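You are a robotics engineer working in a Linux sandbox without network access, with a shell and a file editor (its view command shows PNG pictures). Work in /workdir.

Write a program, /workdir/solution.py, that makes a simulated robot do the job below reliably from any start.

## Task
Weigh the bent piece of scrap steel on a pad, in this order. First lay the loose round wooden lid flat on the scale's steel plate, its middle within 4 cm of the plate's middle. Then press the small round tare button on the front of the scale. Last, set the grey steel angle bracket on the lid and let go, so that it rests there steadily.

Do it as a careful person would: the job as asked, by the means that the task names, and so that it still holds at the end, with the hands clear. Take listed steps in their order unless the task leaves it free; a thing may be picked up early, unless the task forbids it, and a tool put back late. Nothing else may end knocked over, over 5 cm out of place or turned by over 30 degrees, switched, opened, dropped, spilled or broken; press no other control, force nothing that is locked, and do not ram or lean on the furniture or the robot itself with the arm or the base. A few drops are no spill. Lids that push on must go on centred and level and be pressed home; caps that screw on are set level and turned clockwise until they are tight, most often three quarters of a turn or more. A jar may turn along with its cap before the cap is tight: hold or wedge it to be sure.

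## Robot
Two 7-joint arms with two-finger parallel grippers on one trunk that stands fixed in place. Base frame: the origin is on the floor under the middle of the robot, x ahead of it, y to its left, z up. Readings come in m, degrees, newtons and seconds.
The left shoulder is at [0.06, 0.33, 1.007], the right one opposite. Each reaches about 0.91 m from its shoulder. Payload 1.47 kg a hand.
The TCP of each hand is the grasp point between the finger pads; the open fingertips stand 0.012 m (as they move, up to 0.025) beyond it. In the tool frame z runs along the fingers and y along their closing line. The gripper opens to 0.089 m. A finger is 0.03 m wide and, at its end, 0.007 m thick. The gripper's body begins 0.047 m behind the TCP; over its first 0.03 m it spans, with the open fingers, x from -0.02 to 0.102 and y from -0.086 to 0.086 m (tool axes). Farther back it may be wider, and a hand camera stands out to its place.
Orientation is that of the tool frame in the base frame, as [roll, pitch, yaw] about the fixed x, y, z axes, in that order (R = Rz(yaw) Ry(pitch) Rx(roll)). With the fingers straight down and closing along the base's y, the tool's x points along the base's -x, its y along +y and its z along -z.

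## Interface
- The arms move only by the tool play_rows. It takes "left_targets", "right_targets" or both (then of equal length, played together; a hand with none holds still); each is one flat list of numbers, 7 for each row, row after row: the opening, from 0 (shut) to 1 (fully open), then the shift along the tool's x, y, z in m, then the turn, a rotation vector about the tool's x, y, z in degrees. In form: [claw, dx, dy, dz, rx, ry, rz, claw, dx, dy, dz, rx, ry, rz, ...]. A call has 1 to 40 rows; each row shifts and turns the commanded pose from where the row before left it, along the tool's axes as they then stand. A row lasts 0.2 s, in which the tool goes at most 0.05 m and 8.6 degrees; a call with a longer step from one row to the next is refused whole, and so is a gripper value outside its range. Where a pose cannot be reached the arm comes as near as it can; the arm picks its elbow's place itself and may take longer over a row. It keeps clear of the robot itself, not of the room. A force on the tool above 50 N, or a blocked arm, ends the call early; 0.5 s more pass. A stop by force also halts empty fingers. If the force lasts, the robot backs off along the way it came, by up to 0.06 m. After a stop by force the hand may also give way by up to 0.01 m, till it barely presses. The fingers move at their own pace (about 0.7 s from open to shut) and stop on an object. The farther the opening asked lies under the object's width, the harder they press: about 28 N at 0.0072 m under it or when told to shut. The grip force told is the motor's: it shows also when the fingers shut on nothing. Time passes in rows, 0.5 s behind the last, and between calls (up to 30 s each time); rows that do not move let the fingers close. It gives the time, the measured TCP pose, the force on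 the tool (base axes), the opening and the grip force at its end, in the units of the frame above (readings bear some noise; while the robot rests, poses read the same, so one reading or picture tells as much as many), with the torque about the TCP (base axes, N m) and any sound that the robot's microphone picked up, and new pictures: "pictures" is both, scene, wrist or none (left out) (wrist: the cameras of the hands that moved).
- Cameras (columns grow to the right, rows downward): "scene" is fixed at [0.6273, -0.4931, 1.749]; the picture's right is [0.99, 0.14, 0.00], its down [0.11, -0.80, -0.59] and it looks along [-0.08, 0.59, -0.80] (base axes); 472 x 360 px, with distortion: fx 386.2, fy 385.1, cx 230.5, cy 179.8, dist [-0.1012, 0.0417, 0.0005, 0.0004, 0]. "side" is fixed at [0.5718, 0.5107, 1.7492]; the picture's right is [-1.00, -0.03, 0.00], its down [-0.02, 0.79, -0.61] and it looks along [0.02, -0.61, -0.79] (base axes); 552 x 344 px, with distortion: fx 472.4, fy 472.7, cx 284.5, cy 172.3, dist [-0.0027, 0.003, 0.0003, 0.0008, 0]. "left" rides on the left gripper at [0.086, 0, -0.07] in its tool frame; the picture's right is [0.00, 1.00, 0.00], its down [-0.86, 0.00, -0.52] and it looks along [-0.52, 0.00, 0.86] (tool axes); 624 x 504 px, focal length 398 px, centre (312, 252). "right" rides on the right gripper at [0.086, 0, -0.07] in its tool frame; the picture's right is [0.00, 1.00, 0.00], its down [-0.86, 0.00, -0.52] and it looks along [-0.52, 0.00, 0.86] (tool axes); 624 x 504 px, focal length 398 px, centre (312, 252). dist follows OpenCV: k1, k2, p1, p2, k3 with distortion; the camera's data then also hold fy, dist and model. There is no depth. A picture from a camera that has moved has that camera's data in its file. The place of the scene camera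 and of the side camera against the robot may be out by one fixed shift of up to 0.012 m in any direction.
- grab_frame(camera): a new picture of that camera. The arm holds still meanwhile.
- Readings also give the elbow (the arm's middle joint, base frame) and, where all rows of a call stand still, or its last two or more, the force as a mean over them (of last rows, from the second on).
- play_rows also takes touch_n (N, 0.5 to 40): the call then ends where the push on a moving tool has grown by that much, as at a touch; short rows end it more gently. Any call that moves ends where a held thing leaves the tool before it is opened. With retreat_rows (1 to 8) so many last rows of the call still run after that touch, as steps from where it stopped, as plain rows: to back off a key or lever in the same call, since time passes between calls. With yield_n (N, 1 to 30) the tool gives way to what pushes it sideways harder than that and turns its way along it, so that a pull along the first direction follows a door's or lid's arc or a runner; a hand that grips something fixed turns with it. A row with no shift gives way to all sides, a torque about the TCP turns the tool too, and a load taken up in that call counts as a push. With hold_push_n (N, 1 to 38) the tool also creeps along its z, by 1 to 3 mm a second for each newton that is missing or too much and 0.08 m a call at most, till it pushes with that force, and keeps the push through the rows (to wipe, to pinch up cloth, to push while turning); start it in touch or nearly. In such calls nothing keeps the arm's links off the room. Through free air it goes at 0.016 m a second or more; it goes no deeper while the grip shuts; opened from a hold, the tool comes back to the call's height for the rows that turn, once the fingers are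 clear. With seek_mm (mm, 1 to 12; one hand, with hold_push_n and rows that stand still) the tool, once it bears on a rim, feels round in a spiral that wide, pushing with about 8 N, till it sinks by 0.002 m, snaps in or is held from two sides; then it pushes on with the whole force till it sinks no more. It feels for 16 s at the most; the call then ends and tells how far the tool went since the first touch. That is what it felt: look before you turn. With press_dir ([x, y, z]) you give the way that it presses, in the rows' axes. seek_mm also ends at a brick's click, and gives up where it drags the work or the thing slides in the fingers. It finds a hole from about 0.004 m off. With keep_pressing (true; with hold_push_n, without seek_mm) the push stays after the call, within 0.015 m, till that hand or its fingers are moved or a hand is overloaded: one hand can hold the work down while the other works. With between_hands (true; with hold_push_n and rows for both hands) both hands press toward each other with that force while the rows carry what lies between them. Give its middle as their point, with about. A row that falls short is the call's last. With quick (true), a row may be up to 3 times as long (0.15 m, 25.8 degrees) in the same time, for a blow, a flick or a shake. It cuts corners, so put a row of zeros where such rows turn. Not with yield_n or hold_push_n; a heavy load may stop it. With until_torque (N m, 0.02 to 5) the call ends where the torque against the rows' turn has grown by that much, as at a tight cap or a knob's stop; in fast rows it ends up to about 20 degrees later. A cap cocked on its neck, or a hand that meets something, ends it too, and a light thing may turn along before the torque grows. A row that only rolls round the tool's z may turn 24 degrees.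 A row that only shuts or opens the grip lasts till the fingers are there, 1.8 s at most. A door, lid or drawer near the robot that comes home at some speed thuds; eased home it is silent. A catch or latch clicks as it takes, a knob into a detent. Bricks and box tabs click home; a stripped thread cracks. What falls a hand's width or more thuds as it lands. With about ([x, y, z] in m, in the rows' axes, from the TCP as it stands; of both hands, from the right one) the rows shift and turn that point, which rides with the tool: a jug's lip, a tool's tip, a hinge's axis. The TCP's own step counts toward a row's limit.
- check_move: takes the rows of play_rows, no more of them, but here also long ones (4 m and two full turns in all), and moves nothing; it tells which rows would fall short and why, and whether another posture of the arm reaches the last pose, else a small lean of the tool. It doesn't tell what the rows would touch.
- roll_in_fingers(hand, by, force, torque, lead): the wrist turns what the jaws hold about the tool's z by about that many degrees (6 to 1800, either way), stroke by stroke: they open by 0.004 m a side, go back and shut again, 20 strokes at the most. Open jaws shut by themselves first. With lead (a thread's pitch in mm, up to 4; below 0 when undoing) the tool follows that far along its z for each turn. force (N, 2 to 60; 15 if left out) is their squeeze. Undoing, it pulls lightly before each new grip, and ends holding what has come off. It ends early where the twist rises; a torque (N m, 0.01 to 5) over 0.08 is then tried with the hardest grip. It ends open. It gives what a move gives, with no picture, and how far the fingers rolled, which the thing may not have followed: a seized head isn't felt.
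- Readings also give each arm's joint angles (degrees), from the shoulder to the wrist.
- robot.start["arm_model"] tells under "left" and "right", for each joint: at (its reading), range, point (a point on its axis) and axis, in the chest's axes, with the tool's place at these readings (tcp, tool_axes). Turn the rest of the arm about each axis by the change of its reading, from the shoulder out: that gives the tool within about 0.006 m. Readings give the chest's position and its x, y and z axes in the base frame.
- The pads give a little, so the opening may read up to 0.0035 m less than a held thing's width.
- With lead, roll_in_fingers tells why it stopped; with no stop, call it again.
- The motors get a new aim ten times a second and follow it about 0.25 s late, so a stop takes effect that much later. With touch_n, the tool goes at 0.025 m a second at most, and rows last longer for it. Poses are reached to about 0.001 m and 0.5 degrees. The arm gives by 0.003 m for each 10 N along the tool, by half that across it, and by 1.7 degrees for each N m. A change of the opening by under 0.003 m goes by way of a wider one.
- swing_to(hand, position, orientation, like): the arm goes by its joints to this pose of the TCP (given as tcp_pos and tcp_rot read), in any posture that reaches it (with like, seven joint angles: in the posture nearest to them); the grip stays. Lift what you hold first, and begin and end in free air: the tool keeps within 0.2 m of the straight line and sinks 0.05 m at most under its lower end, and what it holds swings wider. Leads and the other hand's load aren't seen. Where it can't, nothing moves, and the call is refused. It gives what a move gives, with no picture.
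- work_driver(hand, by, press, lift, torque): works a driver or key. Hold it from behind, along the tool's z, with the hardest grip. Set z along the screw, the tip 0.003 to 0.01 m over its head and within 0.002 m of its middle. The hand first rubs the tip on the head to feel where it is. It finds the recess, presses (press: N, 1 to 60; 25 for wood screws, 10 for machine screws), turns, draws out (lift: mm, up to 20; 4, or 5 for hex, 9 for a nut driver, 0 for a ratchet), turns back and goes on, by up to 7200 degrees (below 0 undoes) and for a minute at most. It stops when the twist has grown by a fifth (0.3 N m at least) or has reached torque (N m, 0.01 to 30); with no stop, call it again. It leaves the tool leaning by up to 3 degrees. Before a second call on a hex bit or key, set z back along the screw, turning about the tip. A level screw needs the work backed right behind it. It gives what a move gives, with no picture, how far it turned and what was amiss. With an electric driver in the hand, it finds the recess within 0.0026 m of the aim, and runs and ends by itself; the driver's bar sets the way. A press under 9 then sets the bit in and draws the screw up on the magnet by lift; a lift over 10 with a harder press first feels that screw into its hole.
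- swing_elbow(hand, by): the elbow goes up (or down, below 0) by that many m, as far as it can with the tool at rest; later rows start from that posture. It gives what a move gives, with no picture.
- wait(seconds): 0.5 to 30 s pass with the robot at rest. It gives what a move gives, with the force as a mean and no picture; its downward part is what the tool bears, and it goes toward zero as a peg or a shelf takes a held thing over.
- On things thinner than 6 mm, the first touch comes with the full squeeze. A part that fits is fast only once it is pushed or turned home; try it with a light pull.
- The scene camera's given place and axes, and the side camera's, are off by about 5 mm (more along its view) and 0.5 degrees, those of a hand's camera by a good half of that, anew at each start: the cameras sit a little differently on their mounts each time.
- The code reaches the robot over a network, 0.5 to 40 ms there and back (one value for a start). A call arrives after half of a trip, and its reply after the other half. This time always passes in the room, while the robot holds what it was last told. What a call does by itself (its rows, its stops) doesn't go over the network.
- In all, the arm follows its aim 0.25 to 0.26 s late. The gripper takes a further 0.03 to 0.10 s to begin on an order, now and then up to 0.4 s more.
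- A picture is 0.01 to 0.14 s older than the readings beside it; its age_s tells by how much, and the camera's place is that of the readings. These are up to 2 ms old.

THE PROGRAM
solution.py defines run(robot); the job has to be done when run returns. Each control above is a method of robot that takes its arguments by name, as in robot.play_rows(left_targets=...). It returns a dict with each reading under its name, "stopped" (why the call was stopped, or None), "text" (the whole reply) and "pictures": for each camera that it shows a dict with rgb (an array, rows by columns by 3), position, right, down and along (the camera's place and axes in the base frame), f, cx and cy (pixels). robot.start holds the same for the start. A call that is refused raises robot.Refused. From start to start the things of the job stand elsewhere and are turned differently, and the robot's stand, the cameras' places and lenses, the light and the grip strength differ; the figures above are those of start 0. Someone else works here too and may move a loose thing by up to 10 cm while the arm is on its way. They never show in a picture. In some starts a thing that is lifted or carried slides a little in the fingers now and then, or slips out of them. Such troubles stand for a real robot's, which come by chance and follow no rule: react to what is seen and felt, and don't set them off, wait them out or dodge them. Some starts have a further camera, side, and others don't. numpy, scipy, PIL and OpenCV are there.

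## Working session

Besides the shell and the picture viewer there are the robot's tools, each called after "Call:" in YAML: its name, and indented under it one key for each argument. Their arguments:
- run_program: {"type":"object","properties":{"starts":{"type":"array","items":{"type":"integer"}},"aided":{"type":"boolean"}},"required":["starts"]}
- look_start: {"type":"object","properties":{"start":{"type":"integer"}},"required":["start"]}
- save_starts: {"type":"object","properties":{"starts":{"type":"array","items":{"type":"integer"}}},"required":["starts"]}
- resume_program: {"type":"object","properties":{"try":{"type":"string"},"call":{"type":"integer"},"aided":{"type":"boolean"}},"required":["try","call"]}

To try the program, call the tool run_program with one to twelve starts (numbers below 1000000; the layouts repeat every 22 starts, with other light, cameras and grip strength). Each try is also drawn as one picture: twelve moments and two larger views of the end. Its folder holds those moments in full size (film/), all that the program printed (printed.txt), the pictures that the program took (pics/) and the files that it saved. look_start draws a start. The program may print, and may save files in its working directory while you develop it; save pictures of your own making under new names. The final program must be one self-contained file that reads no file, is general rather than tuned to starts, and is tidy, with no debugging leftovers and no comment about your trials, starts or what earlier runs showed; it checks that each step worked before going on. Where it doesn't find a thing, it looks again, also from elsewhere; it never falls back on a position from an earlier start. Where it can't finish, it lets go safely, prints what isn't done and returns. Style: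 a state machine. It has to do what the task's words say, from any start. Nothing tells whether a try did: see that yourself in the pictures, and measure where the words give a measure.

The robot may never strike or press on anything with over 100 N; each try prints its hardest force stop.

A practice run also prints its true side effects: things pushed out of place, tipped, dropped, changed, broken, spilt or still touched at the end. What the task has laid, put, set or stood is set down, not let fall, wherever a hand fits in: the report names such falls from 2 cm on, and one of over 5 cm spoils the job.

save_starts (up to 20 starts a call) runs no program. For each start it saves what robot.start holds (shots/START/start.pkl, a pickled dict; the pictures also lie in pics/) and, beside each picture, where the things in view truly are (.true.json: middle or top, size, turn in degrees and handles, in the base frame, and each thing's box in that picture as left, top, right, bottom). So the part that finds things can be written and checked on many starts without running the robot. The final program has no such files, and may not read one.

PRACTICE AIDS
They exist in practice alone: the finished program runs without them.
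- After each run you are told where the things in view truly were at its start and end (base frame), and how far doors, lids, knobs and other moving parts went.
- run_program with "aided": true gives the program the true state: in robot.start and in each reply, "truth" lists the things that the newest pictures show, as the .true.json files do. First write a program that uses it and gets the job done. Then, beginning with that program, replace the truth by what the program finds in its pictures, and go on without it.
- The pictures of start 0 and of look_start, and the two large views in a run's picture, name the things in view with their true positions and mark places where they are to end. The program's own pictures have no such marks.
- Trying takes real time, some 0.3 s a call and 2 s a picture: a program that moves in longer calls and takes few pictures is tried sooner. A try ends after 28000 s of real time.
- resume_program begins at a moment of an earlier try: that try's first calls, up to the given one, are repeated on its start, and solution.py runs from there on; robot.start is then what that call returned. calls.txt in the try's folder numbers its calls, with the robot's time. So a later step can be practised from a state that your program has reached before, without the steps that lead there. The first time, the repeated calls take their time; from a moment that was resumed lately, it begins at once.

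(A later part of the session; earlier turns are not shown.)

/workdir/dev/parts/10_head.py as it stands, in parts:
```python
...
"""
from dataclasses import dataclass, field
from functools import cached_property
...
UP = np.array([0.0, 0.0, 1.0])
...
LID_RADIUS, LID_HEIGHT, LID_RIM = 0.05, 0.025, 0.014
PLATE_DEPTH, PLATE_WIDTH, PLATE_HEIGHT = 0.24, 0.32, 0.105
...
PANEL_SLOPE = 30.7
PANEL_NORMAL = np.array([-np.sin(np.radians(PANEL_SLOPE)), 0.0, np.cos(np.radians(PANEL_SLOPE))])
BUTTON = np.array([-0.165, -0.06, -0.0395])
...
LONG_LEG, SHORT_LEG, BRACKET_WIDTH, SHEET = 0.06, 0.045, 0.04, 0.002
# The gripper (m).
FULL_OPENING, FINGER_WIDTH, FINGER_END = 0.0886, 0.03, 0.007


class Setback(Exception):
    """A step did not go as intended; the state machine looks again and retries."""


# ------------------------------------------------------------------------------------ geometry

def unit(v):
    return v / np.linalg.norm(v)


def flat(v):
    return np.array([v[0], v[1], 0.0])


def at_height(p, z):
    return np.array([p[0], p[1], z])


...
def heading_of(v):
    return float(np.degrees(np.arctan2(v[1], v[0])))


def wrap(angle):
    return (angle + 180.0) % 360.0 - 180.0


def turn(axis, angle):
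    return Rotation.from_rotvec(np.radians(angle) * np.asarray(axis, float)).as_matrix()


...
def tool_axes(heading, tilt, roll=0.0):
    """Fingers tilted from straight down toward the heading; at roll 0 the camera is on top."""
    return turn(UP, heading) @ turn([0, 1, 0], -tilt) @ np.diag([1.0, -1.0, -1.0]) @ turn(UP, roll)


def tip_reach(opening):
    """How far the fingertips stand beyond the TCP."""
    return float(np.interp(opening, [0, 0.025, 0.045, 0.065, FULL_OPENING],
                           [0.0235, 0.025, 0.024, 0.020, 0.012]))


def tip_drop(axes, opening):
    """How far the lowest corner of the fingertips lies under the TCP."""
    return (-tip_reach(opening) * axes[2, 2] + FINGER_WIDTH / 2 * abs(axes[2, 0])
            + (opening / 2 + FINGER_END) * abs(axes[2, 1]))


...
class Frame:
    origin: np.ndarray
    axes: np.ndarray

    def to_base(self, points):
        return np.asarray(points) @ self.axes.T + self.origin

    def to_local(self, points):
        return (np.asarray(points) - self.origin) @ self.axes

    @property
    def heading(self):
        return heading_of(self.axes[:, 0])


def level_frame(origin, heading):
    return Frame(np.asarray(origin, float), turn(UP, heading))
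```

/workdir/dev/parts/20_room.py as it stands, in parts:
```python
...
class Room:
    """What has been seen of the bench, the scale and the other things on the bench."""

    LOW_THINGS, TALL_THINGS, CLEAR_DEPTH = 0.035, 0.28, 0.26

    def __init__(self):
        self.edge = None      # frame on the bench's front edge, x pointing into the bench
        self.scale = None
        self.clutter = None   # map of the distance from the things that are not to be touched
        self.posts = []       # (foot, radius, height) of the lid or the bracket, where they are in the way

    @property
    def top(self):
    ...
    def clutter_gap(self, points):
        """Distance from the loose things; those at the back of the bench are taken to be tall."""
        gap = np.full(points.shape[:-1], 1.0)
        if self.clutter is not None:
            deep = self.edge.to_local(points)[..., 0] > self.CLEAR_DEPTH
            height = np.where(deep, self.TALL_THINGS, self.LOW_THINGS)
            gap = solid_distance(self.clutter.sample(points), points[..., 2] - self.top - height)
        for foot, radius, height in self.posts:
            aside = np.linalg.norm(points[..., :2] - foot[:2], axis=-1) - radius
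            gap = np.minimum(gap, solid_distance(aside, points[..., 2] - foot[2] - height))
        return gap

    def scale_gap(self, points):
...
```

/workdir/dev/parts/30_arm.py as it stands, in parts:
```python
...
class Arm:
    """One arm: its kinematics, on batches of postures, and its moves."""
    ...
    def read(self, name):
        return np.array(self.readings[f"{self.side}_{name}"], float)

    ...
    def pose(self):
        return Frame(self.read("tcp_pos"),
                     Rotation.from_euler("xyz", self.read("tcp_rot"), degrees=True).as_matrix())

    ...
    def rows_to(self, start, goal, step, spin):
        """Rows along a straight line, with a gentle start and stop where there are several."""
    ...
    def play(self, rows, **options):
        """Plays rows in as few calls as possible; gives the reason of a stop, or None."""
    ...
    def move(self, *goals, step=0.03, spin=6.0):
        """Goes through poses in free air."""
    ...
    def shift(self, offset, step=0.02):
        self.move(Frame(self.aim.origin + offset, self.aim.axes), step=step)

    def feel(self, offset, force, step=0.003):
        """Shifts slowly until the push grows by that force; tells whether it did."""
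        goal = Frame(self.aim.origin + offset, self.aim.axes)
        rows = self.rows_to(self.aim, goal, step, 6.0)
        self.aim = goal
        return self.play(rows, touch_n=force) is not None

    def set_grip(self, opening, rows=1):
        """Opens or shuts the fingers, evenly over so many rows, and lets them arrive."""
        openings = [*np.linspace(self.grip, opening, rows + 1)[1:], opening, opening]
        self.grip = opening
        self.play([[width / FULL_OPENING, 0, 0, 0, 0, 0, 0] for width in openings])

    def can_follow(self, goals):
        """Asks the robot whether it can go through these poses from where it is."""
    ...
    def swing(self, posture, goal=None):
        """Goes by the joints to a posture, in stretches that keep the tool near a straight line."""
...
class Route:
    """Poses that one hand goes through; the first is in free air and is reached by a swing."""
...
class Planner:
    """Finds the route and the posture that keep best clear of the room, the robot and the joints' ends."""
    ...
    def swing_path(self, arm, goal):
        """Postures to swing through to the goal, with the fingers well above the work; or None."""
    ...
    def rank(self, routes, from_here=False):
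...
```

View /workdir/dev/m.png

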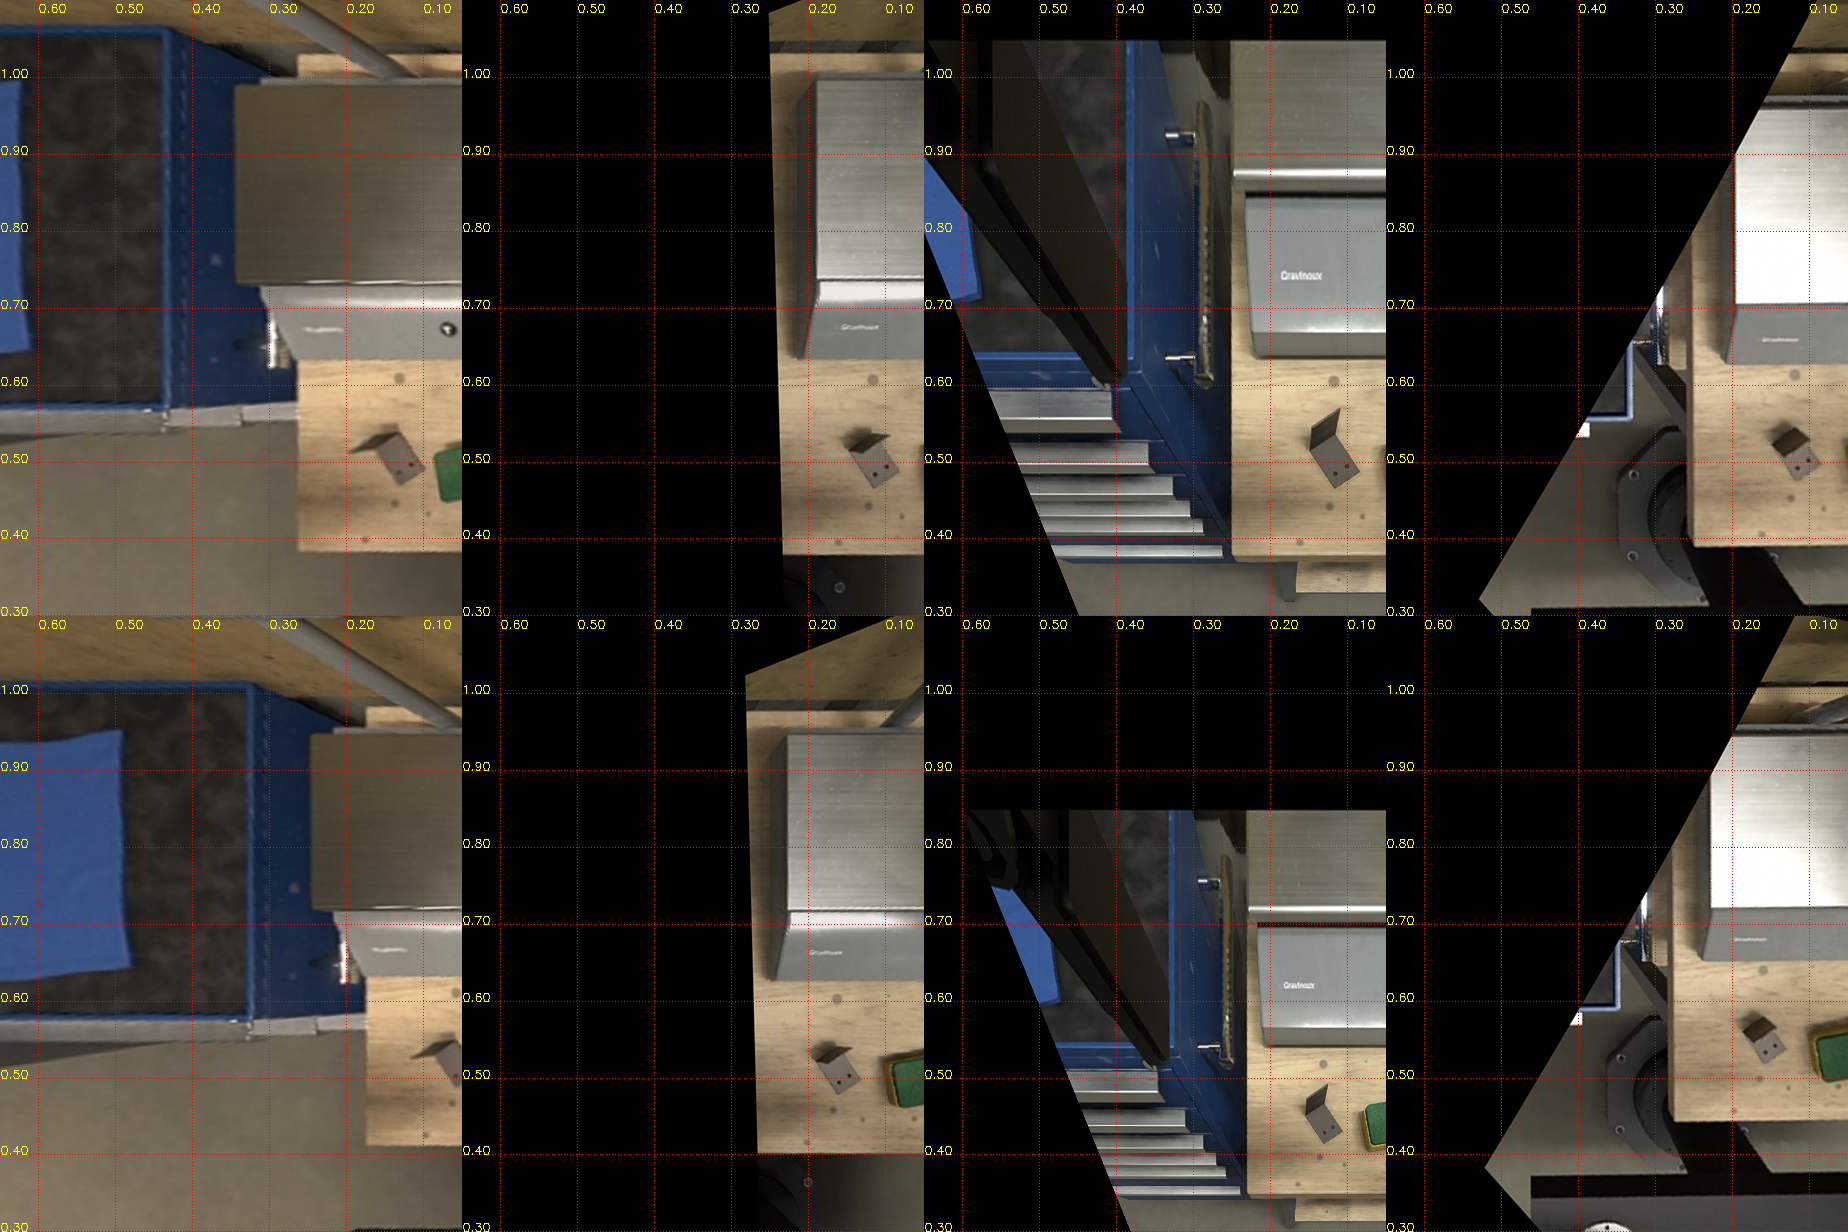

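```bash
cd /workdir/dev; python3 - <<'E'
import re
p='parts/10_head.py'; s=open(p).read()
s=s.replace('''FULL_OPENING, FINGER_WIDTH, FINGER_END = 0.0886, 0.03, 0.007
''','''FULL_OPENING, FINGER_WIDTH, FINGER_END = 0.0886, 0.03, 0.007
CAMERA_PLACE, CAMERA_TILT = np.array([0.086, 0.0, -0.07]), 31.2
''')
s=s.replace('''    @property
    def heading(self):
        return heading_of(self.axes[:, 0])
''','''    def compose(self, other):
        return Frame(self.to_base(other.origin), self.axes @ other.axes)

    def shifted(self, offset):
        return Frame(self.origin + offset, self.axes)

    @property
    def heading(self):
        return heading_of(self.axes[:, 0])
''')
open(p,'w').write(s)
E
cat > parts/15_bracket.py <<'E'


# --------------------------------------------------------------------------------- the bracket

@dataclass(frozen=True, eq=False)
class Rest:
    """One way in which the bracket can lie, in a level frame under its middle.

    The corners are, for each of its two sides, the long leg's end, the fold and the short leg's end.
    A grasp is (middle between the fingertips' lowest edges, heading of the closing line, width held).
    """
    corners: np.ndarray
    grasps: tuple


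def upright_rest(profile, grasps):
    return Rest(np.array([[(x, y, z) for x, z in profile] for y in (-BRACKET_WIDTH / 2, BRACKET_WIDTH / 2)]), grasps)


def standing_rest(lying, standing):
    end = lying / 2
    return upright_rest([(-end, 0), (end, 0), (end, standing)],
                        (((end - SHEET / 2, 0, 0.01), 0, SHEET), ((end - 0.006, 0, 0.008), 90, BRACKET_WIDTH)))


def tent_rest():
    span = np.hypot(LONG_LEG, SHORT_LEG)
    ridge = LONG_LEG ** 2 / span - span / 2
    return upright_rest([(-span / 2, 0), (ridge, LONG_LEG * SHORT_LEG / span), (span / 2, 0)],
                        (((ridge - 0.004, 0, 0.008), 90, BRACKET_WIDTH),))


def sideways_rest(side):
    x, y = LONG_LEG / 2, side * SHORT_LEG / 2
    corners = np.array([[(-x, y, z), (x, y, z), (x, -y, z)] for z in (0, BRACKET_WIDTH)])
    return Rest(corners, (((-0.008, y, 0.01), 90, SHEET),))


RESTS = (standing_rest(LONG_LEG, SHORT_LEG), standing_rest(SHORT_LEG, LONG_LEG), tent_rest(),
         sideways_rest(1), sideways_rest(-1))


@dataclass
class Bracket:
    frame: Frame
    rest: Rest
E
cat > parts/50_job.py <<'E'


# ------------------------------------------------------------------------------------- the job

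class Job:
    """The state machine: each state is a method that returns the next state, the last one None."""

    MOST_VISITS, MOST_SETBACKS = 16, 10
    OVERHANG_AT, OVERHANG_LEEWAY = 0.023, 0.005   # the lid's middle, inside the bench's edge
    LAID_AT, LAID_TILT = 0.024, 10.0              # the lid's middle, inside the plate's edge
    PINCH_OPENING, SLIDE_OPENING = 0.05, 0.02
    CENTRED = 0.012

    def __init__(self, robot):
        self.robot = robot
        self.readings = dict(robot.start)
        self.arms = [Arm(robot, side, self.readings) for side in ("left", "right")]
        self.room = Room()
        self.planner = Planner(self.arms, self.room)
        self.arm = None        # the arm at work; the other one is parked
        self.route = None
        self.put_back = None   # poses that take what the hand holds back to where it came from
        self.lid = None        # middle of the lid's underside
        self.bracket = None
        self.tared = False
        self.setbacks = 0

    def run(self):
        state, visits = self.survey, Counter()
        while state:
            visits[state] += 1
            if visits[state] > self.MOST_VISITS or self.setbacks > self.MOST_SETBACKS:
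                state = self.give_up
            try:
                state = state()
            except (Setback, self.robot.Refused) as trouble:
                print(f"{state.__name__}: {trouble}")
                self.setbacks += 1
                state = self.recover

    # ---- states

    def survey(self):
        """Finds the bench, the scale and the things on the bench."""
        raise NotImplementedError

    def find_lid(self):
        """Looks where the lid is and chooses the step that it needs."""
        self.lid = self.search(self.lid, self.see_lid)
        if self.lid is None:
            raise Setback("the lid is not to be seen")
        if self.lid_on_plate:
            if self.lid_off_centre > self.CENTRED:
                return self.centre_lid
            return self.find_bracket if self.tared else self.tare
        self.tared = False
        if abs(self.room.edge.to_local(self.lid)[0] - self.OVERHANG_AT) < self.OVERHANG_LEEWAY:
            return self.pinch_lid
        return self.slide_lid_to_edge

    def slide_lid_to_edge(self):
        """Slides the lid to a place at the bench's edge where a hand can pinch it."""
        self.mark_in_the_way(bracket=True)
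        abreast = self.room.edge.to_local(self.lid)[1]
        best_cost, best_lane = np.inf, None
        for aside in (0.0, -0.04, 0.04, -0.08, 0.08, -0.13, 0.13, -0.19, 0.19):
            spot = self.room.edge.to_base([self.OVERHANG_AT, abreast + aside, 0])
            cost = 8 * abs(aside)
            lane = self.room.lane(self.lid, spot) if cost + 1 < best_cost else None
            ranked = self.planner.rank(self.lid_routes(spot)) if lane else []
            if ranked and cost + ranked[0][0] < best_cost:
                best_cost, best_lane = cost + ranked[0][0], lane
        if best_lane is None:
            raise Setback("there is no free way for the lid to the bench's edge")
        self.slide_lid(best_lane, -self.room.edge.axes[:, 0])
        return self.find_lid

    def pinch_lid(self):
        """Takes the overhanging part of the lid by its two faces and lifts it."""
        self.mark_in_the_way(bracket=True)
        ranked = self.planner.rank(self.lid_routes(self.lid))
        if not ranked:
            return self.slide_lid_to_edge
        arm, (_, stand_off, pinch, *lift) = self.enter(ranked)
        inward = self.room.edge.axes[:, 0]
        arm.move(stand_off)
        self.note("stand_off")
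        arm.move(pinch.shifted(-0.012 * inward), step=0.01)
        if not arm.feel(0.026 * inward, 3):
            raise Setback("the bench's edge was not felt")
        self.note("felt edge")
        arm.shift(-0.003 * inward)
        arm.set_grip(0.0, 3)
        self.note("pinched")
        if not LID_HEIGHT - 0.006 < arm.opening < LID_HEIGHT + 0.005:
            raise Setback("the fingers did not get the lid")
        self.put_back = [pose.shifted(arm.aim.origin - pinch.origin) for pose in (*lift[2::-1], pinch)]
        arm.move(*self.put_back[2::-1], step=0.015)
        return self.lay_lid

    def lay_lid(self):
        """Lays the lid on the plate's front edge, far enough in to stay there."""
        arm, (*_, near, over, laid, out, away) = self.arm, self.route.poses
        self.note("lifted")
        arm.move(near, over)
        self.note("over")
        self.check_hold(LID_HEIGHT)
        if not arm.feel(laid.origin - over.origin - 0.015 * UP, 2.5):
            raise Setback("the plate was not felt under the lid")
        self.note("laid")
        arm.grip = arm.opening
        arm.set_grip(0.06, 6)
        self.put_back = None
        self.lid = self.room.scale.to_base([self.LAID_AT - PLATE_DEPTH / 2, 0.03, 0])
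        arm.move(out, step=0.01)
        arm.move(away)
        return self.find_lid

    def centre_lid(self):
        self.mark_in_the_way()
        self.slide_lid([self.lid, self.room.scale.origin], -self.room.scale.axes[:, 0])
        self.tared = False
        return self.find_lid

    def tare(self):
        """Presses the button with the shut fingertips until it clicks."""
        self.mark_in_the_way(bracket=True)
        scale = self.room.scale
        button, normal = scale.to_base(BUTTON), scale.axes @ PANEL_NORMAL
        routes = []
        for arm, lean, roll in product(self.arms, (0, -10, 10), (0, -45, 45)):
            axes = tool_axes(scale.heading, PANEL_SLOPE + lean, roll)
            press = Frame(button - tip_reach(0) * axes[:, 2], axes)
            routes.append(Route(arm, [press.shifted(gap * normal) for gap in (0.2, 0.07, 0.0, 0.2)], 0.0,
                                abs(lean) / 20 + abs(roll) / 90))
        arm, (_, near, press, away) = self.enter(self.planner.rank(routes))
        arm.move(near)
        seen = self.see_button([self.picture()], button)
        if seen is None:
            raise Setback("the tare button is not to be seen")
        arm.set_grip(0.0)
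        arm.move(press.shifted(seen - button + 0.012 * normal), step=0.015)
        for reach, force in ((0.024, 5), (0.004, 5)):
            arm.feel(-reach * normal, force)
            self.note("pressed", picture=False)
            self.tared = "click" in self.readings["text"]
            if self.tared:
                break
        arm.move(near, away, step=0.02)
        if not self.tared:
            raise Setback("the tare button did not click")
        return self.find_bracket

    def find_bracket(self):
        self.bracket = self.search(self.bracket and self.bracket.frame.origin, self.see_bracket)
        if self.bracket is None:
            raise Setback("the bracket is not to be seen")
        return self.check if self.bracket_on_lid else self.pick_bracket

    def pick_bracket(self):
        self.mark_in_the_way()
        arm, (_, above, grasp, lifted, *_) = self.enter(self.planner.rank(self.bracket_routes()))
        opening, width = self.route.opening, self.route.notes["width"]
        views = [self.picture()]
        arm.move(above)
        views.append(self.picture())
        planned, seen = self.bracket, self.see_bracket(views[1:], self.bracket.frame.origin)
        if (seen is None or seen.rest is not planned.rest or abs(wrap(seen.frame.heading - planned.frame.heading)) > 10
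                or np.linalg.norm(seen.frame.origin - planned.frame.origin) > 0.012):
            raise Setback("the bracket is no longer where it was")
        grasp = seen.frame.compose(self.route.notes["grasp"])
        arm.set_grip(opening)
        arm.move(at_height_of(grasp, above), step=0.01)
        if arm.feel(grasp.origin - arm.aim.origin, 3):
            raise Setback("the fingers met something on their way down")
        arm.set_grip(0.0, 4)
        self.note("gripped")
        self.check_hold(width)
        self.put_back = [lifted, grasp]
        arm.move(lifted, step=0.02)
        return self.set_bracket

    def set_bracket(self):
        arm, (*_, near, over, placed, out, away) = self.arm, self.route.poses
        width = self.route.notes["width"]
        self.note("lifted")
        arm.move(near)
        self.note("near")
        arm.move(over)
        self.check_hold(width)
        if not arm.feel(placed.origin - over.origin - 0.015 * UP, 2.5):
            raise Setback("the lid was not felt under the bracket")
        self.note("placed")
        arm.grip = arm.opening
        arm.set_grip(width + 0.03, 4)
        self.put_back = None
        self.bracket.frame.origin = self.lid + LID_HEIGHT * UP
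        arm.move(out, step=0.015)
        arm.move(away)
        return self.find_bracket

    def check(self):
        self.note("end")
        return self.finish

    def finish(self):
        self.park(self.arm)
        print("Done: the lid is on the plate, the scale is tared and the bracket rests on the lid.")

    def recover(self):
        """Puts back what the hand holds, draws the hand out and looks afresh."""
        self.note("trouble")
        self.let_go()
        if self.room.scale is None:
            return self.survey
        return self.find_bracket if self.tared else self.find_lid

    def give_up(self):
        try:
            self.let_go()
        except (Setback, self.robot.Refused) as trouble:
            print(f"give_up: {trouble}")
        steps = ("laying the lid in the plate's middle", "pressing tare", "setting the bracket on the lid")
        done = 2 if self.tared else int(self.lid is not None and self.lid_on_plate and self.lid_off_centre < 0.04)
        print("Not done: " + "; ".join(steps[done:]) + ".")

    # ---- what is known

    @property
    def lid_on_plate(self):
        return self.room.scale is not None and self.lid[2] > self.room.top + PLATE_HEIGHT / 2

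    @property
    def lid_off_centre(self):
        return float(np.linalg.norm(flat(self.lid - self.room.scale.origin)))

    @property
    def bracket_on_lid(self):
        offset = self.bracket.frame.origin - self.lid
        return offset[2] > LID_HEIGHT / 2 and np.linalg.norm(flat(offset)) < 0.03

    def mark_in_the_way(self, bracket=False):
        self.room.posts = [(self.bracket.frame.origin, 0.038, LONG_LEG)] if bracket and self.bracket else []

    def check_hold(self, width):
        if not 0.4 * width < self.arm.opening < width + 0.006:
            raise Setback("the fingers do not hold it")

    # ---- routes

    def lid_routes(self, spot):
        """From the pinch of a lid at this spot of the bench's edge to its release on the plate."""
        lid = level_frame(spot, self.room.edge.heading)
        inward = lid.axes[:, 0]
        out = self.room.edge.to_local(spot)[0] + 0.003
        laid = self.room.scale.compose(Frame(np.array([self.LAID_AT - PLATE_DEPTH / 2, 0.03,
                                                       LID_RADIUS * np.sin(np.radians(self.LAID_TILT))]),
                                             turn([0, 1, 0], self.LAID_TILT)))
        front = -self.room.scale.axes[:, 0]
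        routes = []
        for arm, slant, roll in product(self.arms, (-50, -35, -20, -10, 0, 10, 20, 35, 50), (-90, 90)):
            axes, across = tool_axes(slant, 90, roll), np.sin(np.radians(slant))
            tips = np.array([-out - FINGER_WIDTH / 2 * abs(across), 0.012 * across, LID_HEIGHT / 2 + 0.001])
            grasp = Frame(tips - tip_reach(LID_HEIGHT) * axes[:, 2], axes)
            pinch, lay = lid.compose(grasp), laid.compose(grasp)
            poses = [pinch.shifted(along * inward + up * UP) for along, up in
                     ((-0.04, 0.2), (-0.04, 0), (0, 0), (0, 0.016), (0.03, 0.045), (0.05, 0.13))]
            poses += [lay.shifted(back * front + up * UP) for back, up in
                      ((0.06, 0.04), (0, 0.018), (0, 0), (0.05, 0.01), (0.08, 0.16))]
            routes.append(Route(arm, poses, self.PINCH_OPENING, (slant / 45) ** 2))
        return routes

    def bracket_routes(self):
        """From a grasp of the bracket to its release on the lid."""
        bracket, seat = self.bracket, self.lid + LID_HEIGHT * UP
        clear = max(seat[2] - bracket.frame.origin[2], 0) + 0.025
        routes = []
        for (point, closing, width), side, tilt in product(bracket.rest.grasps, (-90, 90), (15, 30, 45)):
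            axes = tool_axes(closing + side, tilt)
            grasp = Frame(point + tip_drop(axes, 0) * UP - 0.012 * flat(axes[:, 2]), axes)
            pick = bracket.frame.compose(grasp)
            for arm, swerve in product(self.arms, (-25, 0, 25)):
                heading = heading_of(seat - arm.shoulder) + swerve - closing - side
                place = level_frame(seat, heading).compose(grasp)
                back = -unit(flat(seat - bracket.frame.origin) + 1e-6)
                poses = [pick.shifted(up * UP) for up in (0.2, 0.065, 0, clear)]
                poses += [place.shifted(0.03 * back + 0.025 * UP), place.shifted(0.02 * UP), place,
                          place.shifted(0.06 * UP), place.shifted(0.16 * UP - 0.04 * place.axes[:, 2])]
                routes.append(Route(arm, poses, width + 0.028, 1.0 * (width > SHEET), dict(grasp=grasp, width=width)))
        return routes

    # ---- moves

    def park(self, arm):
        self.travel(arm, arm.parked)

    def travel(self, arm, posture, goal=None):
        if goal is None and np.abs(arm.posture - posture).max() < 0.15:
            return
        path = self.planner.swing_path(arm, posture)
        if path is None:
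            raise Setback(f"there is no free way for the {arm.side} arm")
        for stop in path[:-1]:
            arm.swing(stop)
        arm.swing(posture, goal)

    def enter(self, ranked):
        """Brings a hand, open, to the first pose of the best route that works; gives the arm and the poses."""
        for _, route, posture in ranked[:5]:
            try:
                for other in self.arms:
                    if other is not route.arm:
                        self.park(other)
                self.arm = route.arm
                self.travel(route.arm, posture, route.poses[0])
            except (NoWay, self.robot.Refused) as trouble:
                print("enter", trouble)
                continue
            if route.arm.can_follow(route.poses[1:]):
                self.route = route
                route.arm.grip = max(route.opening, 0.05)
                return route.arm, route.poses
            print("cannot follow")
        raise Setback("no hand can get there")

    def slide_lid(self, lane, brink):
        """Presses on the lid with the fingertips and takes it along a lane; keeps back from the brink."""
        routes = []
        for arm, swerve, tilt in product(self.arms, (-50, 0, 50), (0, 25, 50)):
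            axes = tool_axes(heading_of(lane[0] - arm.shoulder) + swerve, tilt)
            tips = np.array([-FINGER_WIDTH / 2 if tilt else 0, 0, tip_reach(self.SLIDE_OPENING)])
            on_lid = [Frame(point + LID_HEIGHT * UP - 0.008 * brink - axes @ tips, axes) for point in lane]
            routes.append(Route(arm, [on_lid[0].shifted(0.17 * UP), on_lid[0].shifted(0.04 * UP), *on_lid,
                                      on_lid[-1].shifted(0.17 * UP)], self.SLIDE_OPENING))
        arm, (_, above, *on_lid, away) = self.enter(self.planner.rank(routes))
        arm.move(above)
        seen = self.see_lid([self.picture()], self.lid)
        if seen is None or np.linalg.norm(seen - self.lid) > 0.015:
            raise Setback("the lid is no longer where it was")
        arm.set_grip(self.SLIDE_OPENING)
        arm.move(on_lid[0].shifted(0.018 * UP), step=0.01)
        if not arm.feel(-0.036 * UP, 2):
            raise Setback("the lid was not felt")
        self.note("on lid", picture=False)
        arm.drag([pose.origin for pose in on_lid[1:]])
        self.note("slid", picture=False)
        self.lid = lane[-1]
        arm.move(arm.aim.shifted(0.02 * UP), away)

    def let_go(self):
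        """Sets down what the hand holds where it came from, and draws the hand back and up."""
        arm = self.arm
        if arm is None:
            return
        put_back, self.put_back = self.put_back, None
        if put_back and arm.opening > 0.001:
            *way, down = put_back
            arm.move(arm.aim.shifted(0.02 * UP), *way, down.shifted(0.015 * UP), step=0.02)
            arm.feel(-0.025 * UP, 2.5)
        arm.grip = arm.opening
        if arm.read("grasp_force") > 3:
            arm.set_grip(arm.opening + 0.028, 4)
        rise = self.room.top + 0.25 - arm.aim.origin[2] if self.room.edge else 0
        if rise > 0:
            back = arm.aim.shifted(-0.04 * arm.aim.axes[:, 2])
            arm.move(back, back.shifted(rise * UP), step=0.02)

    # ---- looks

    def picture(self):
        self.robot.wait(seconds=0.5)
        return self.view_of(self.robot.grab_frame(camera=self.arm.side))

    def look_at(self, point, distance, slants=(0, -15, 15, 30)):
        """Two pictures of a point, from places side by side."""
        routes = []
        for arm, swerve, slant in product(self.arms, (-40, 0, 40), slants):
            heading = heading_of(point - arm.shoulder) + swerve
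            axes = tool_axes(heading, CAMERA_TILT + slant)
            camera = point - distance * tool_axes(heading, slant)[:, 2]
            middle = Frame(camera - axes @ CAMERA_PLACE, axes)
            routes.append(Route(arm, [middle.shifted(side * distance * axes[:, 1]) for side in (-0.22, 0.22)],
                                FULL_OPENING, abs(slant) / 60))
        arm, (_, second) = self.enter(self.planner.rank(routes))
        if arm.opening < FULL_OPENING - 0.005:
            arm.set_grip(FULL_OPENING)
        views = [self.picture()]
        arm.move(second)
        return views + [self.picture()]

    def search(self, last_seen, see):
        """Looks for a thing where it was last, then all over the bench and the scale."""
        places = [self.room.scale.to_base(point) for point in
                  ([-0.3, -0.2, -PLATE_HEIGHT], [-0.3, 0.05, -PLATE_HEIGHT], [-0.08, 0, 0])]
        if last_seen is not None:
            found = see(self.look_at(last_seen, 0.32), last_seen)
            if found is not None:
                return found
        for place in places:
            found = see(self.look_at(place, 0.42), None)
            if found is not None:
                return found
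        return None


def at_height_of(pose, other):
    return Frame(at_height(pose.origin, other.origin[2]), pose.axes)
E
python3 - <<'E'
p='/workdir/dev/parts/10_head.py'; s=open(p).read()
s=s.replace("from dataclasses","from collections import Counter\nfrom dataclasses",1)
s=s.replace('''looks again and retries."""
''','''looks again and retries."""


class NoWay(Setback):
    """The planner found no free way, and nothing has moved."""
''')
open(p,'w').write(s)
p='/workdir/dev/parts/50_job.py'; s=open(p).read()
s=s.replace('raise Setback(f"there is no free way for the {arm.side} arm")','raise NoWay(f"there is no free way for the {arm.side} arm")')
open(p,'w').write(s)
p='/workdir/dev/parts/30_arm.py'; s=open(p).read()
s=s.replace('''    def set_grip(self''','''    def drag(self, points, force=6.0):
        """Keeps pressing downward while the TCP passes over these points."""
        stops = [Frame(at_height(point, self.aim.origin[2]), self.aim.axes) for point in points]
        rows = [[self.grip / FULL_OPENING, 0, 0, 0, 0, 0, 0]] * 4
        for start, goal in zip((self.aim, *stops), stops):
            rows += self.rows_to(start, goal, 0.006, 6.0)
        stop = self.play(rows, hold_push_n=force, press_dir=(self.aim.axes.T @ -UP).tolist())
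        self.aim = self.pose
        if stop:
            raise Setback(f"the {self.side} arm was stopped: {stop}")

    def set_grip(self''')
open(p,'w').write(s)
p='/workdir/dev/parts/20_room.py'; s=open(p).read()
s=s.replace('''    LOW_THINGS, TALL_THINGS, CLEAR_DEPTH = 0.035, 0.28, 0.26
''','''    LOW_THINGS = 0.035
    HEIGHT_BY_DEPTH = ([0.17, 0.19, 0.26, 0.28], [LOW_THINGS, 0.1, 0.1, 0.28])
''')
s=s.replace('''            deep = self.edge.to_local(points)[..., 0] > self.CLEAR_DEPTH
            height = np.where(deep, self.TALL_THINGS, self.LOW_THINGS)
''','''            height = np.interp(self.edge.to_local(points)[..., 0], *self.HEIGHT_BY_DEPTH)
''')
s+='''
    def lane(self, start, goal):
        """The corners of a short way over the bench on which the lid touches nothing; or None."""
        steps = np.arange(-0.16, 0.161, 0.01)
        corners = (start + goal) / 2 + np.array(list(product(steps, steps, [0])))
        corners = corners[self.edge.to_local(corners)[:, 0] > self.edge.to_local(goal)[0]]
        corners = np.vstack([(start + goal) / 2, corners])
        ways = np.concatenate([np.linspace(start, corners, 20), np.linspace(corners, goal, 20)])
        gaps = np.minimum(self.clutter_gap(ways), self.scale_gap(ways)) - LID_RADIUS
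        least = gaps.min(0) - min(gaps[0, 0], 0)
        cost = (np.linalg.norm(np.diff(ways, axis=0), axis=2).sum(0)
                + np.clip(1 - gaps / 0.02, 0, None).mean(0) * 0.15 + 0.01 * (np.arange(len(corners)) > 0))
        cost[least < -0.002] = np.inf
        best = cost.argmin()
        if np.isinf(cost[best]) or gaps[-1, 0] < 0.004:
            return None
        return [start, corners[best], goal] if best else [start, goal]
'''
open(p,'w').write(s)
E
cat > aided.py <<'E'


import pickle, time
np.set_printoptions(precision=4, suppress=True, linewidth=160)
def tr(truth,name):
    for t in truth or []:
        if t['name']==name and t.get('size',[0.1])[0]>0.055: return t
class Sponge:
    def __init__(s,c): s.c=np.array(c)
    def sample(s,p): return np.linalg.norm(p[...,:2]-s.c[:2],axis=-1)-0.045
class Aided(Job):
    log=[]; tag=''
    def view_of(self,reply):
        pic=dict(reply['pictures'][self.arm.side]); rgb=pic.pop('rgb')
        self.log.append(dict(tag=self.tag,state=self.state_name(),t=self.readings['t'],side=self.arm.side,pic=pic,png=cv2.imencode('.png',rgb[...,::-1])[1],truth=reply.get('truth'),opening=self.arm.opening,pose=(self.arm.pose.origin,self.arm.pose.axes)))
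        self.tag=''
        return reply.get('truth')
    def state_name(self):
        import traceback
        return '/'.join(f.name for f in traceback.extract_stack()[:-2] if hasattr(Job,f.name) and f.name not in('run','picture'))
    def note(self,tag,picture=True):
        a=self.arm; s=''
        if picture and a:
            self.tag=tag; T=self.picture()
            for n in('lid','steel angle bracket'):
                t=tr(T,n)
                if t and np.linalg.norm(a.pose.to_local(t['centre']))<0.15: s+=f" {n[:5]} {t['centre']} tilt {t['tilt']} yaw {t['yaw']} inhand {(a.pose.to_local(t['centre'])*1000).round()}"
        if a: print(f"  {tag} t={self.readings['t']} {a.side} o={a.opening} F={a.read('wrist_force')} err={((a.pose.origin-a.aim.origin)*1000).round()}"+s, [k for k in self.readings['text'].split('\n') if k.startswith('heard')] or '')
    def survey(self):
        T=self.robot.start['truth']; pan=tr(T,'sample scale pan'); hd=pan['yaw']+90
        self.lid=at_height(tr(T,'lid')['centre'],0.9); scale=level_frame(pan['top'],hd)
        self.look_at(self.lid,0.46,(0,-15,-30))
        self.room.edge=level_frame(scale.to_base([-0.45,-0.22,-0.105]),hd); self.room.scale=scale
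        self.room.clutter=Sponge(tr(T,'sponge')['centre'])
        self.bracket=self.see_bracket(self.look_at(scale.to_base([-0.2,0,-0.05]),0.42),None)
        return self.find_lid
    def see_lid(self,views,near):
        for T in views[::-1]:
            t=tr(T,'lid')
            if t:
                print('  lid',t['centre'],t['tilt'],'t',self.readings['t']); return np.array(t['centre'])-0.0125*UP if t['centre'][2]>0.8 else None
    def see_button(self,views,near): return near
    def see_bracket(self,views,near):
        for T in views[::-1]:
            t=tr(T,'steel angle bracket')
            if t:
                print('  bracket',t['centre'],t['yaw'],t['tilt'],'t',self.readings['t'])
                if t['tilt']>10: self.setbacks=99; print('TIPPED',t)
                return Bracket(level_frame(np.array(t['centre'])-0.0225*UP,t['yaw']),RESTS[0])
def run(robot):
    job=Aided(robot); t0=time.process_time()
    try: job.run()
    finally:
        pickle.dump(job.log,open('log.pkl','wb')); print('cpu',round(time.process_time()-t0))
E
cat parts/*.py aided.py > ../solution.py; cd ..; python3 -c "import solution"
```

```text
(no output)
```

Call:
run_program:
  starts: [2]
  aided: true

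```text
start 2: the program ran to its end; ended at 212 s after 151 calls; force stops 0; side effects: none; picture: runs/011_start2/film.png
truly, at the start (base frame, m): lid middle [0.46, -0.15, 0.913], turned 90.0 degrees; sample scale pan top [0.78, 0.07, 1.005], turned -90.0 degrees; sample scale tare button middle [0.616, 0.01, 0.964], slid to -0.0 (shut 0.0, open 0.002); steel angle bracket middle [0.362, -0.044, 0.922], turned -103.0 degrees; sponge middle [0.44, 0.0, 0.916]; batch ticket middle [0.45, -0.3, 0.9], turned -94.0 degrees
truly, at the end (base frame, m): lid middle [0.779, 0.07, 1.018], turned 87.0 degrees; sample scale pan top [0.78, 0.07, 1.005], turned -90.0 degrees; sample scale tare button middle [0.616, 0.01, 0.964], slid to -0.0 (shut 0.0, open 0.002); steel angle bracket middle [0.779, 0.07, 1.053], turned -135.0 degrees; lid middle [0.62, -0.54, 1.09], turned -180.0 degrees
truly, parts that move: sample scale tare button slides from 0 (shut) to 2 (open) mm: -0 at the start, -0 to 1.3 on the way, -0 at the end; spray bottle trigger turns from 0 (shut) to 20 (open) degrees: -0 at the start, -0 to -0 on the way, -0 at the end; left sample bench drawer slides from 0 (shut) to 415 (open) mm: 0 at the start, 0 to 0 on the way, 0 at the end
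8 F=[ 2.1 -1.4  4.8] err=[0. 0. 0.] 
  lid [0.358, -0.151, 0.913] 0 t 53.8
  stand_off t=65.4 left o=0.0494 F=[-0.5 -0.5 -0.1] err=[ 0. -1. -1.] lid [0.358, -0.151, 0.913] tilt 0 yaw 90.0 inhand [17.  0. 97.] steel [0.362, -0.044, 0.922] tilt 0 yaw -103.0 inhand [122.   9.  81.] 
  felt edge t=70.3 left o=0.0494 F=[-0.9 -0.2 -0.2] err=[0. 0. 0.] lid [0.358, -0.151, 0.913] tilt 0 yaw 90.0 inhand [ 8. -1. 53.] steel [0.362, -0.044, 0.922] tilt 0 yaw -103.0 inhand [114.   9.  38.] 
  pinched t=74.0 left o=0.0253 F=[ 0.8 -0.6 -0.6] err=[-0.  0. -0.] lid [0.358, -0.151, 0.913] tilt 1 yaw 90.0 inhand [ 8. -0. 56.] steel [0.362, -0.044, 0.922] tilt 0 yaw -103.0 inhand [114.   9.  41.] 
  lifted t=79.0 left o=0.0253 F=[ 0.  -0.8  0.4] err=[0. 0. 1.] lid [0.409, -0.151, 1.045] tilt 1 yaw 90.0 inhand [ 8.  0. 56.] 
  over t=84.4 left o=0.0253 F=[-0.1 -0.7 -1.4] err=[-1.  2.  2.] lid [0.684, 0.102, 1.048] tilt 9 yaw 90.0 inhand [ 8.  1. 56.] 
  laid t=88.2 left o=0.0253 F=[-0.2 -1.1  0.9] err=[0. 0. 0.] lid [0.685, 0.103, 1.024] tilt 9 yaw 90.0 inhand [ 9.  0. 57.] 
  lid [0.682, 0.103, 1.018] 0 t 106.0
  lid [0.682, 0.103, 1.018] 0 t 111.1
  on lid t=117.5 left o=0.0197 F=[ 0.7 -0.6  0.2] err=[0. 0. 0.] 
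  slid t=122.8 left o=0.0197 F=[-3.1  1.6  5.1] err=[0. 0. 0.] 
centre_lid: the left arm fell short of its aim
  trouble t=125.0 left o=0.0197 F=[-0.8  0.2  0.5] err=[0. 0. 0.] 
  lid [0.779, 0.07, 1.018] 0 t 132.8
  pressed t=144.8 left o=0.0001 F=[-0.6  0.5  1.8] err=[0. 0. 0.] ['heard: click']
  bracket [0.362, -0.044, 0.922] -103.0 0 t 155.0
  bracket [0.362, -0.044, 0.922] -103.0 0 t 167.7
  gripped t=178.4 left o=0.0025 F=[-0.6  0.6  0.1] err=[ 0. -1. -1.] steel [0.362, -0.045, 0.922] tilt 0 yaw -103.0 inhand [ -4. -29.  16.] 
  lifted t=182.0 left o=0.0025 F=[ 0.   0.5 -1.4] err=[-1.  0. -0.] steel [0.361, -0.044, 1.079] tilt 0 yaw -103.0 inhand [ -4. -29.  15.] 
  near t=186.7 left o=0.0025 F=[-0.4 -0.7 -0.9] err=[-1.  0. -1.] lid [0.779, 0.07, 1.018] tilt 0 yaw 87.0 inhand [-35. -55.  69.] steel [0.749, 0.063, 1.076] tilt 1 yaw -135.0 inhand [ -6. -29.  17.] 
  placed t=191.6 left o=0.0025 F=[-0.6 -0.6  0.8] err=[0. 0. 0.] lid [0.779, 0.07, 1.018] tilt 0 yaw 87.0 inhand [-30. -29.  42.] steel [0.779, 0.07, 1.053] tilt 1 yaw -135.0 inhand [ -5. -29.  17.] 
  bracket [0.779, 0.07, 1.053] -135.0 0 t 204.8
  end t=204.8 left o=0.0887 F=[-0.1 -1.1  0.2] err=[-0. -1.  1.] 
Done: the lid is on the plate, the scale is tared and the bracket rests on the lid.
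cpu 22
```

```bash
cd /workdir; ls runs/011_start2; head -12 runs/011_start2/printed.txt; grep -n "" runs/011_start2/calls.txt | sed -n '78,100p' | cut -c1-260
```

```text
calls.txt
film
film.png
log.pkl
pics
printed.txt
solution.py
  bracket [0.362, -0.044, 0.922] -103.0 0 t 18.8
  lid [0.46, -0.15, 0.913] 0 t 25.5
  lid [0.46, -0.15, 0.913] 0 t 32.6
  on lid t=40.0 left o=0.0198 F=[-0.9  0.6  0.6] err=[0. 0. 0.] 
  slid t=45.3 left o=0.0198 F=[ 2.1 -1.4  4.8] err=[0. 0. 0.] 
  lid [0.358, -0.151, 0.913] 0 t 53.8
  stand_off t=65.4 left o=0.0494 F=[-0.5 -0.5 -0.1] err=[ 0. -1. -1.] lid [0.358, -0.151, 0.913] tilt 0 yaw 90.0 inhand [17.  0. 97.] steel [0.362, -0.044, 0.922] tilt 0 yaw -103.0 inhand [122.   9.  81.] 
  felt edge t=70.3 left o=0.0494 F=[-0.9 -0.2 -0.2] err=[0. 0. 0.] lid [0.358, -0.151, 0.913] tilt 0 yaw 90.0 inhand [ 8. -1. 53.] steel [0.362, -0.044, 0.922] tilt 0 yaw -103.0 inhand [114.   9.  38.] 
  pinched t=74.0 left o=0.0253 F=[ 0.8 -0.6 -0.6] err=[-0.  0. -0.] lid [0.358, -0.151, 0.913] tilt 1 yaw 90.0 inhand [ 8. -0. 56.] steel [0.362, -0.044, 0.922] tilt 0 yaw -103.0 inhand [114.   9.  41.] 
  lifted t=79.0 left o=0.0253 F=[ 0.  -0.8  0.4] err=[0. 0. 1.] lid [0.409, -0.151, 1.045] tilt 1 yaw 90.0 inhand [ 8.  0. 56.] 
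  over t=84.4 left o=0.0253 F=[-0.1 -0.7 -1.4] err=[-1.  2.  2.] lid [0.684, 0.102, 1.048] tilt 9 yaw 90.0 inhand [ 8.  1. 56.] 
  laid t=88.2 left o=0.0253 F=[-0.2 -1.1  0.9] err=[0. 0. 0.] lid [0.685, 0.103, 1.024] tilt 9 yaw 90.0 inhand [ 9.  0. 57.] 
78:78 109.2 s check_move
79:79 111.1 s play_rows
80:80 112.1 s wait
81:81 112.1 s grab_frame
82:82 113.5 s play_rows
83:83 115.0 s play_rows
84:84 117.5 s play_rows
85:85 122.8 s play_rows
86:86 125.0 s play_rows
87:87 126.1 s wait
88:88 126.1 s grab_frame
89:89 128.1 s swing_to
90:90 128.1 s check_move
91:91 129.8 s play_rows
92:92 130.8 s wait
93:93 130.9 s grab_frame
94:94 132.8 s play_rows
95:95 133.8 s wait
96:96 133.8 s grab_frame
97:97 136.3 s swing_to
98:98 136.3 s check_move
99:99 138.2 s play_rows
100:100 139.2 s wait
```

View /workdir/runs/011_start2/film.png

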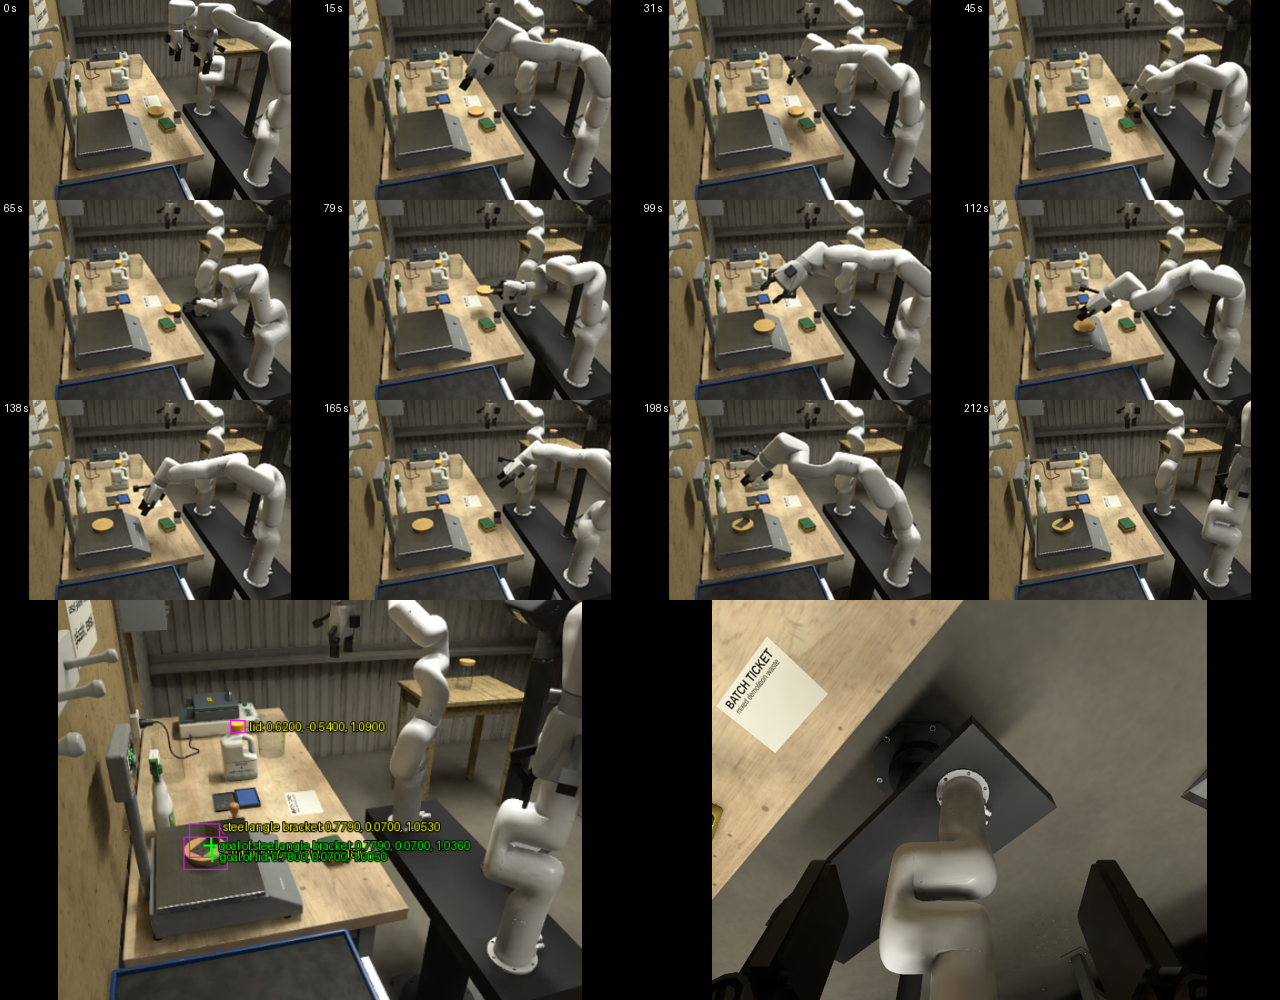

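```bash
cd /workdir/dev; python3 - <<'E'
p='parts/30_arm.py'; s=open(p).read()
s=s.replace('''        """Keeps pressing downward while the TCP passes over these points."""''','''        """Keeps pressing downward while the TCP passes over these points, then lifts off."""''')
s=s.replace('''        self.aim = self.pose
        if stop:
            raise Setback(f"the {self.side} arm was stopped: {stop}")

    def set_grip''','''        stop = stop or self.play(self.rows_to(self.pose, self.pose.shifted(0.025 * UP), 0.01, 6.0))
        self.aim = self.pose
        if stop:
            raise Setback(f"the {self.side} arm was stopped: {stop}")

    def set_grip''')
open(p,'w').write(s)
p='parts/50_job.py'; s=open(p).read()
s=s.replace("arm.move(arm.aim.shifted(0.02 * UP), away)","arm.move(away)")
open(p,'w').write(s)
p='aided.py'; s=open(p).read()
s=s.replace("def tr(truth","""import builtins
NOTES=open('notes.txt','w')
def print(*a):
    builtins.print(*a,file=NOTES,flush=True)
    if not str(a[0]).startswith('  '): builtins.print(*a)
def tr(truth""",1)
open(p,'w').write(s)
E
cat parts/*.py aided.py > ../solution.py
```

```text
(no output)
```

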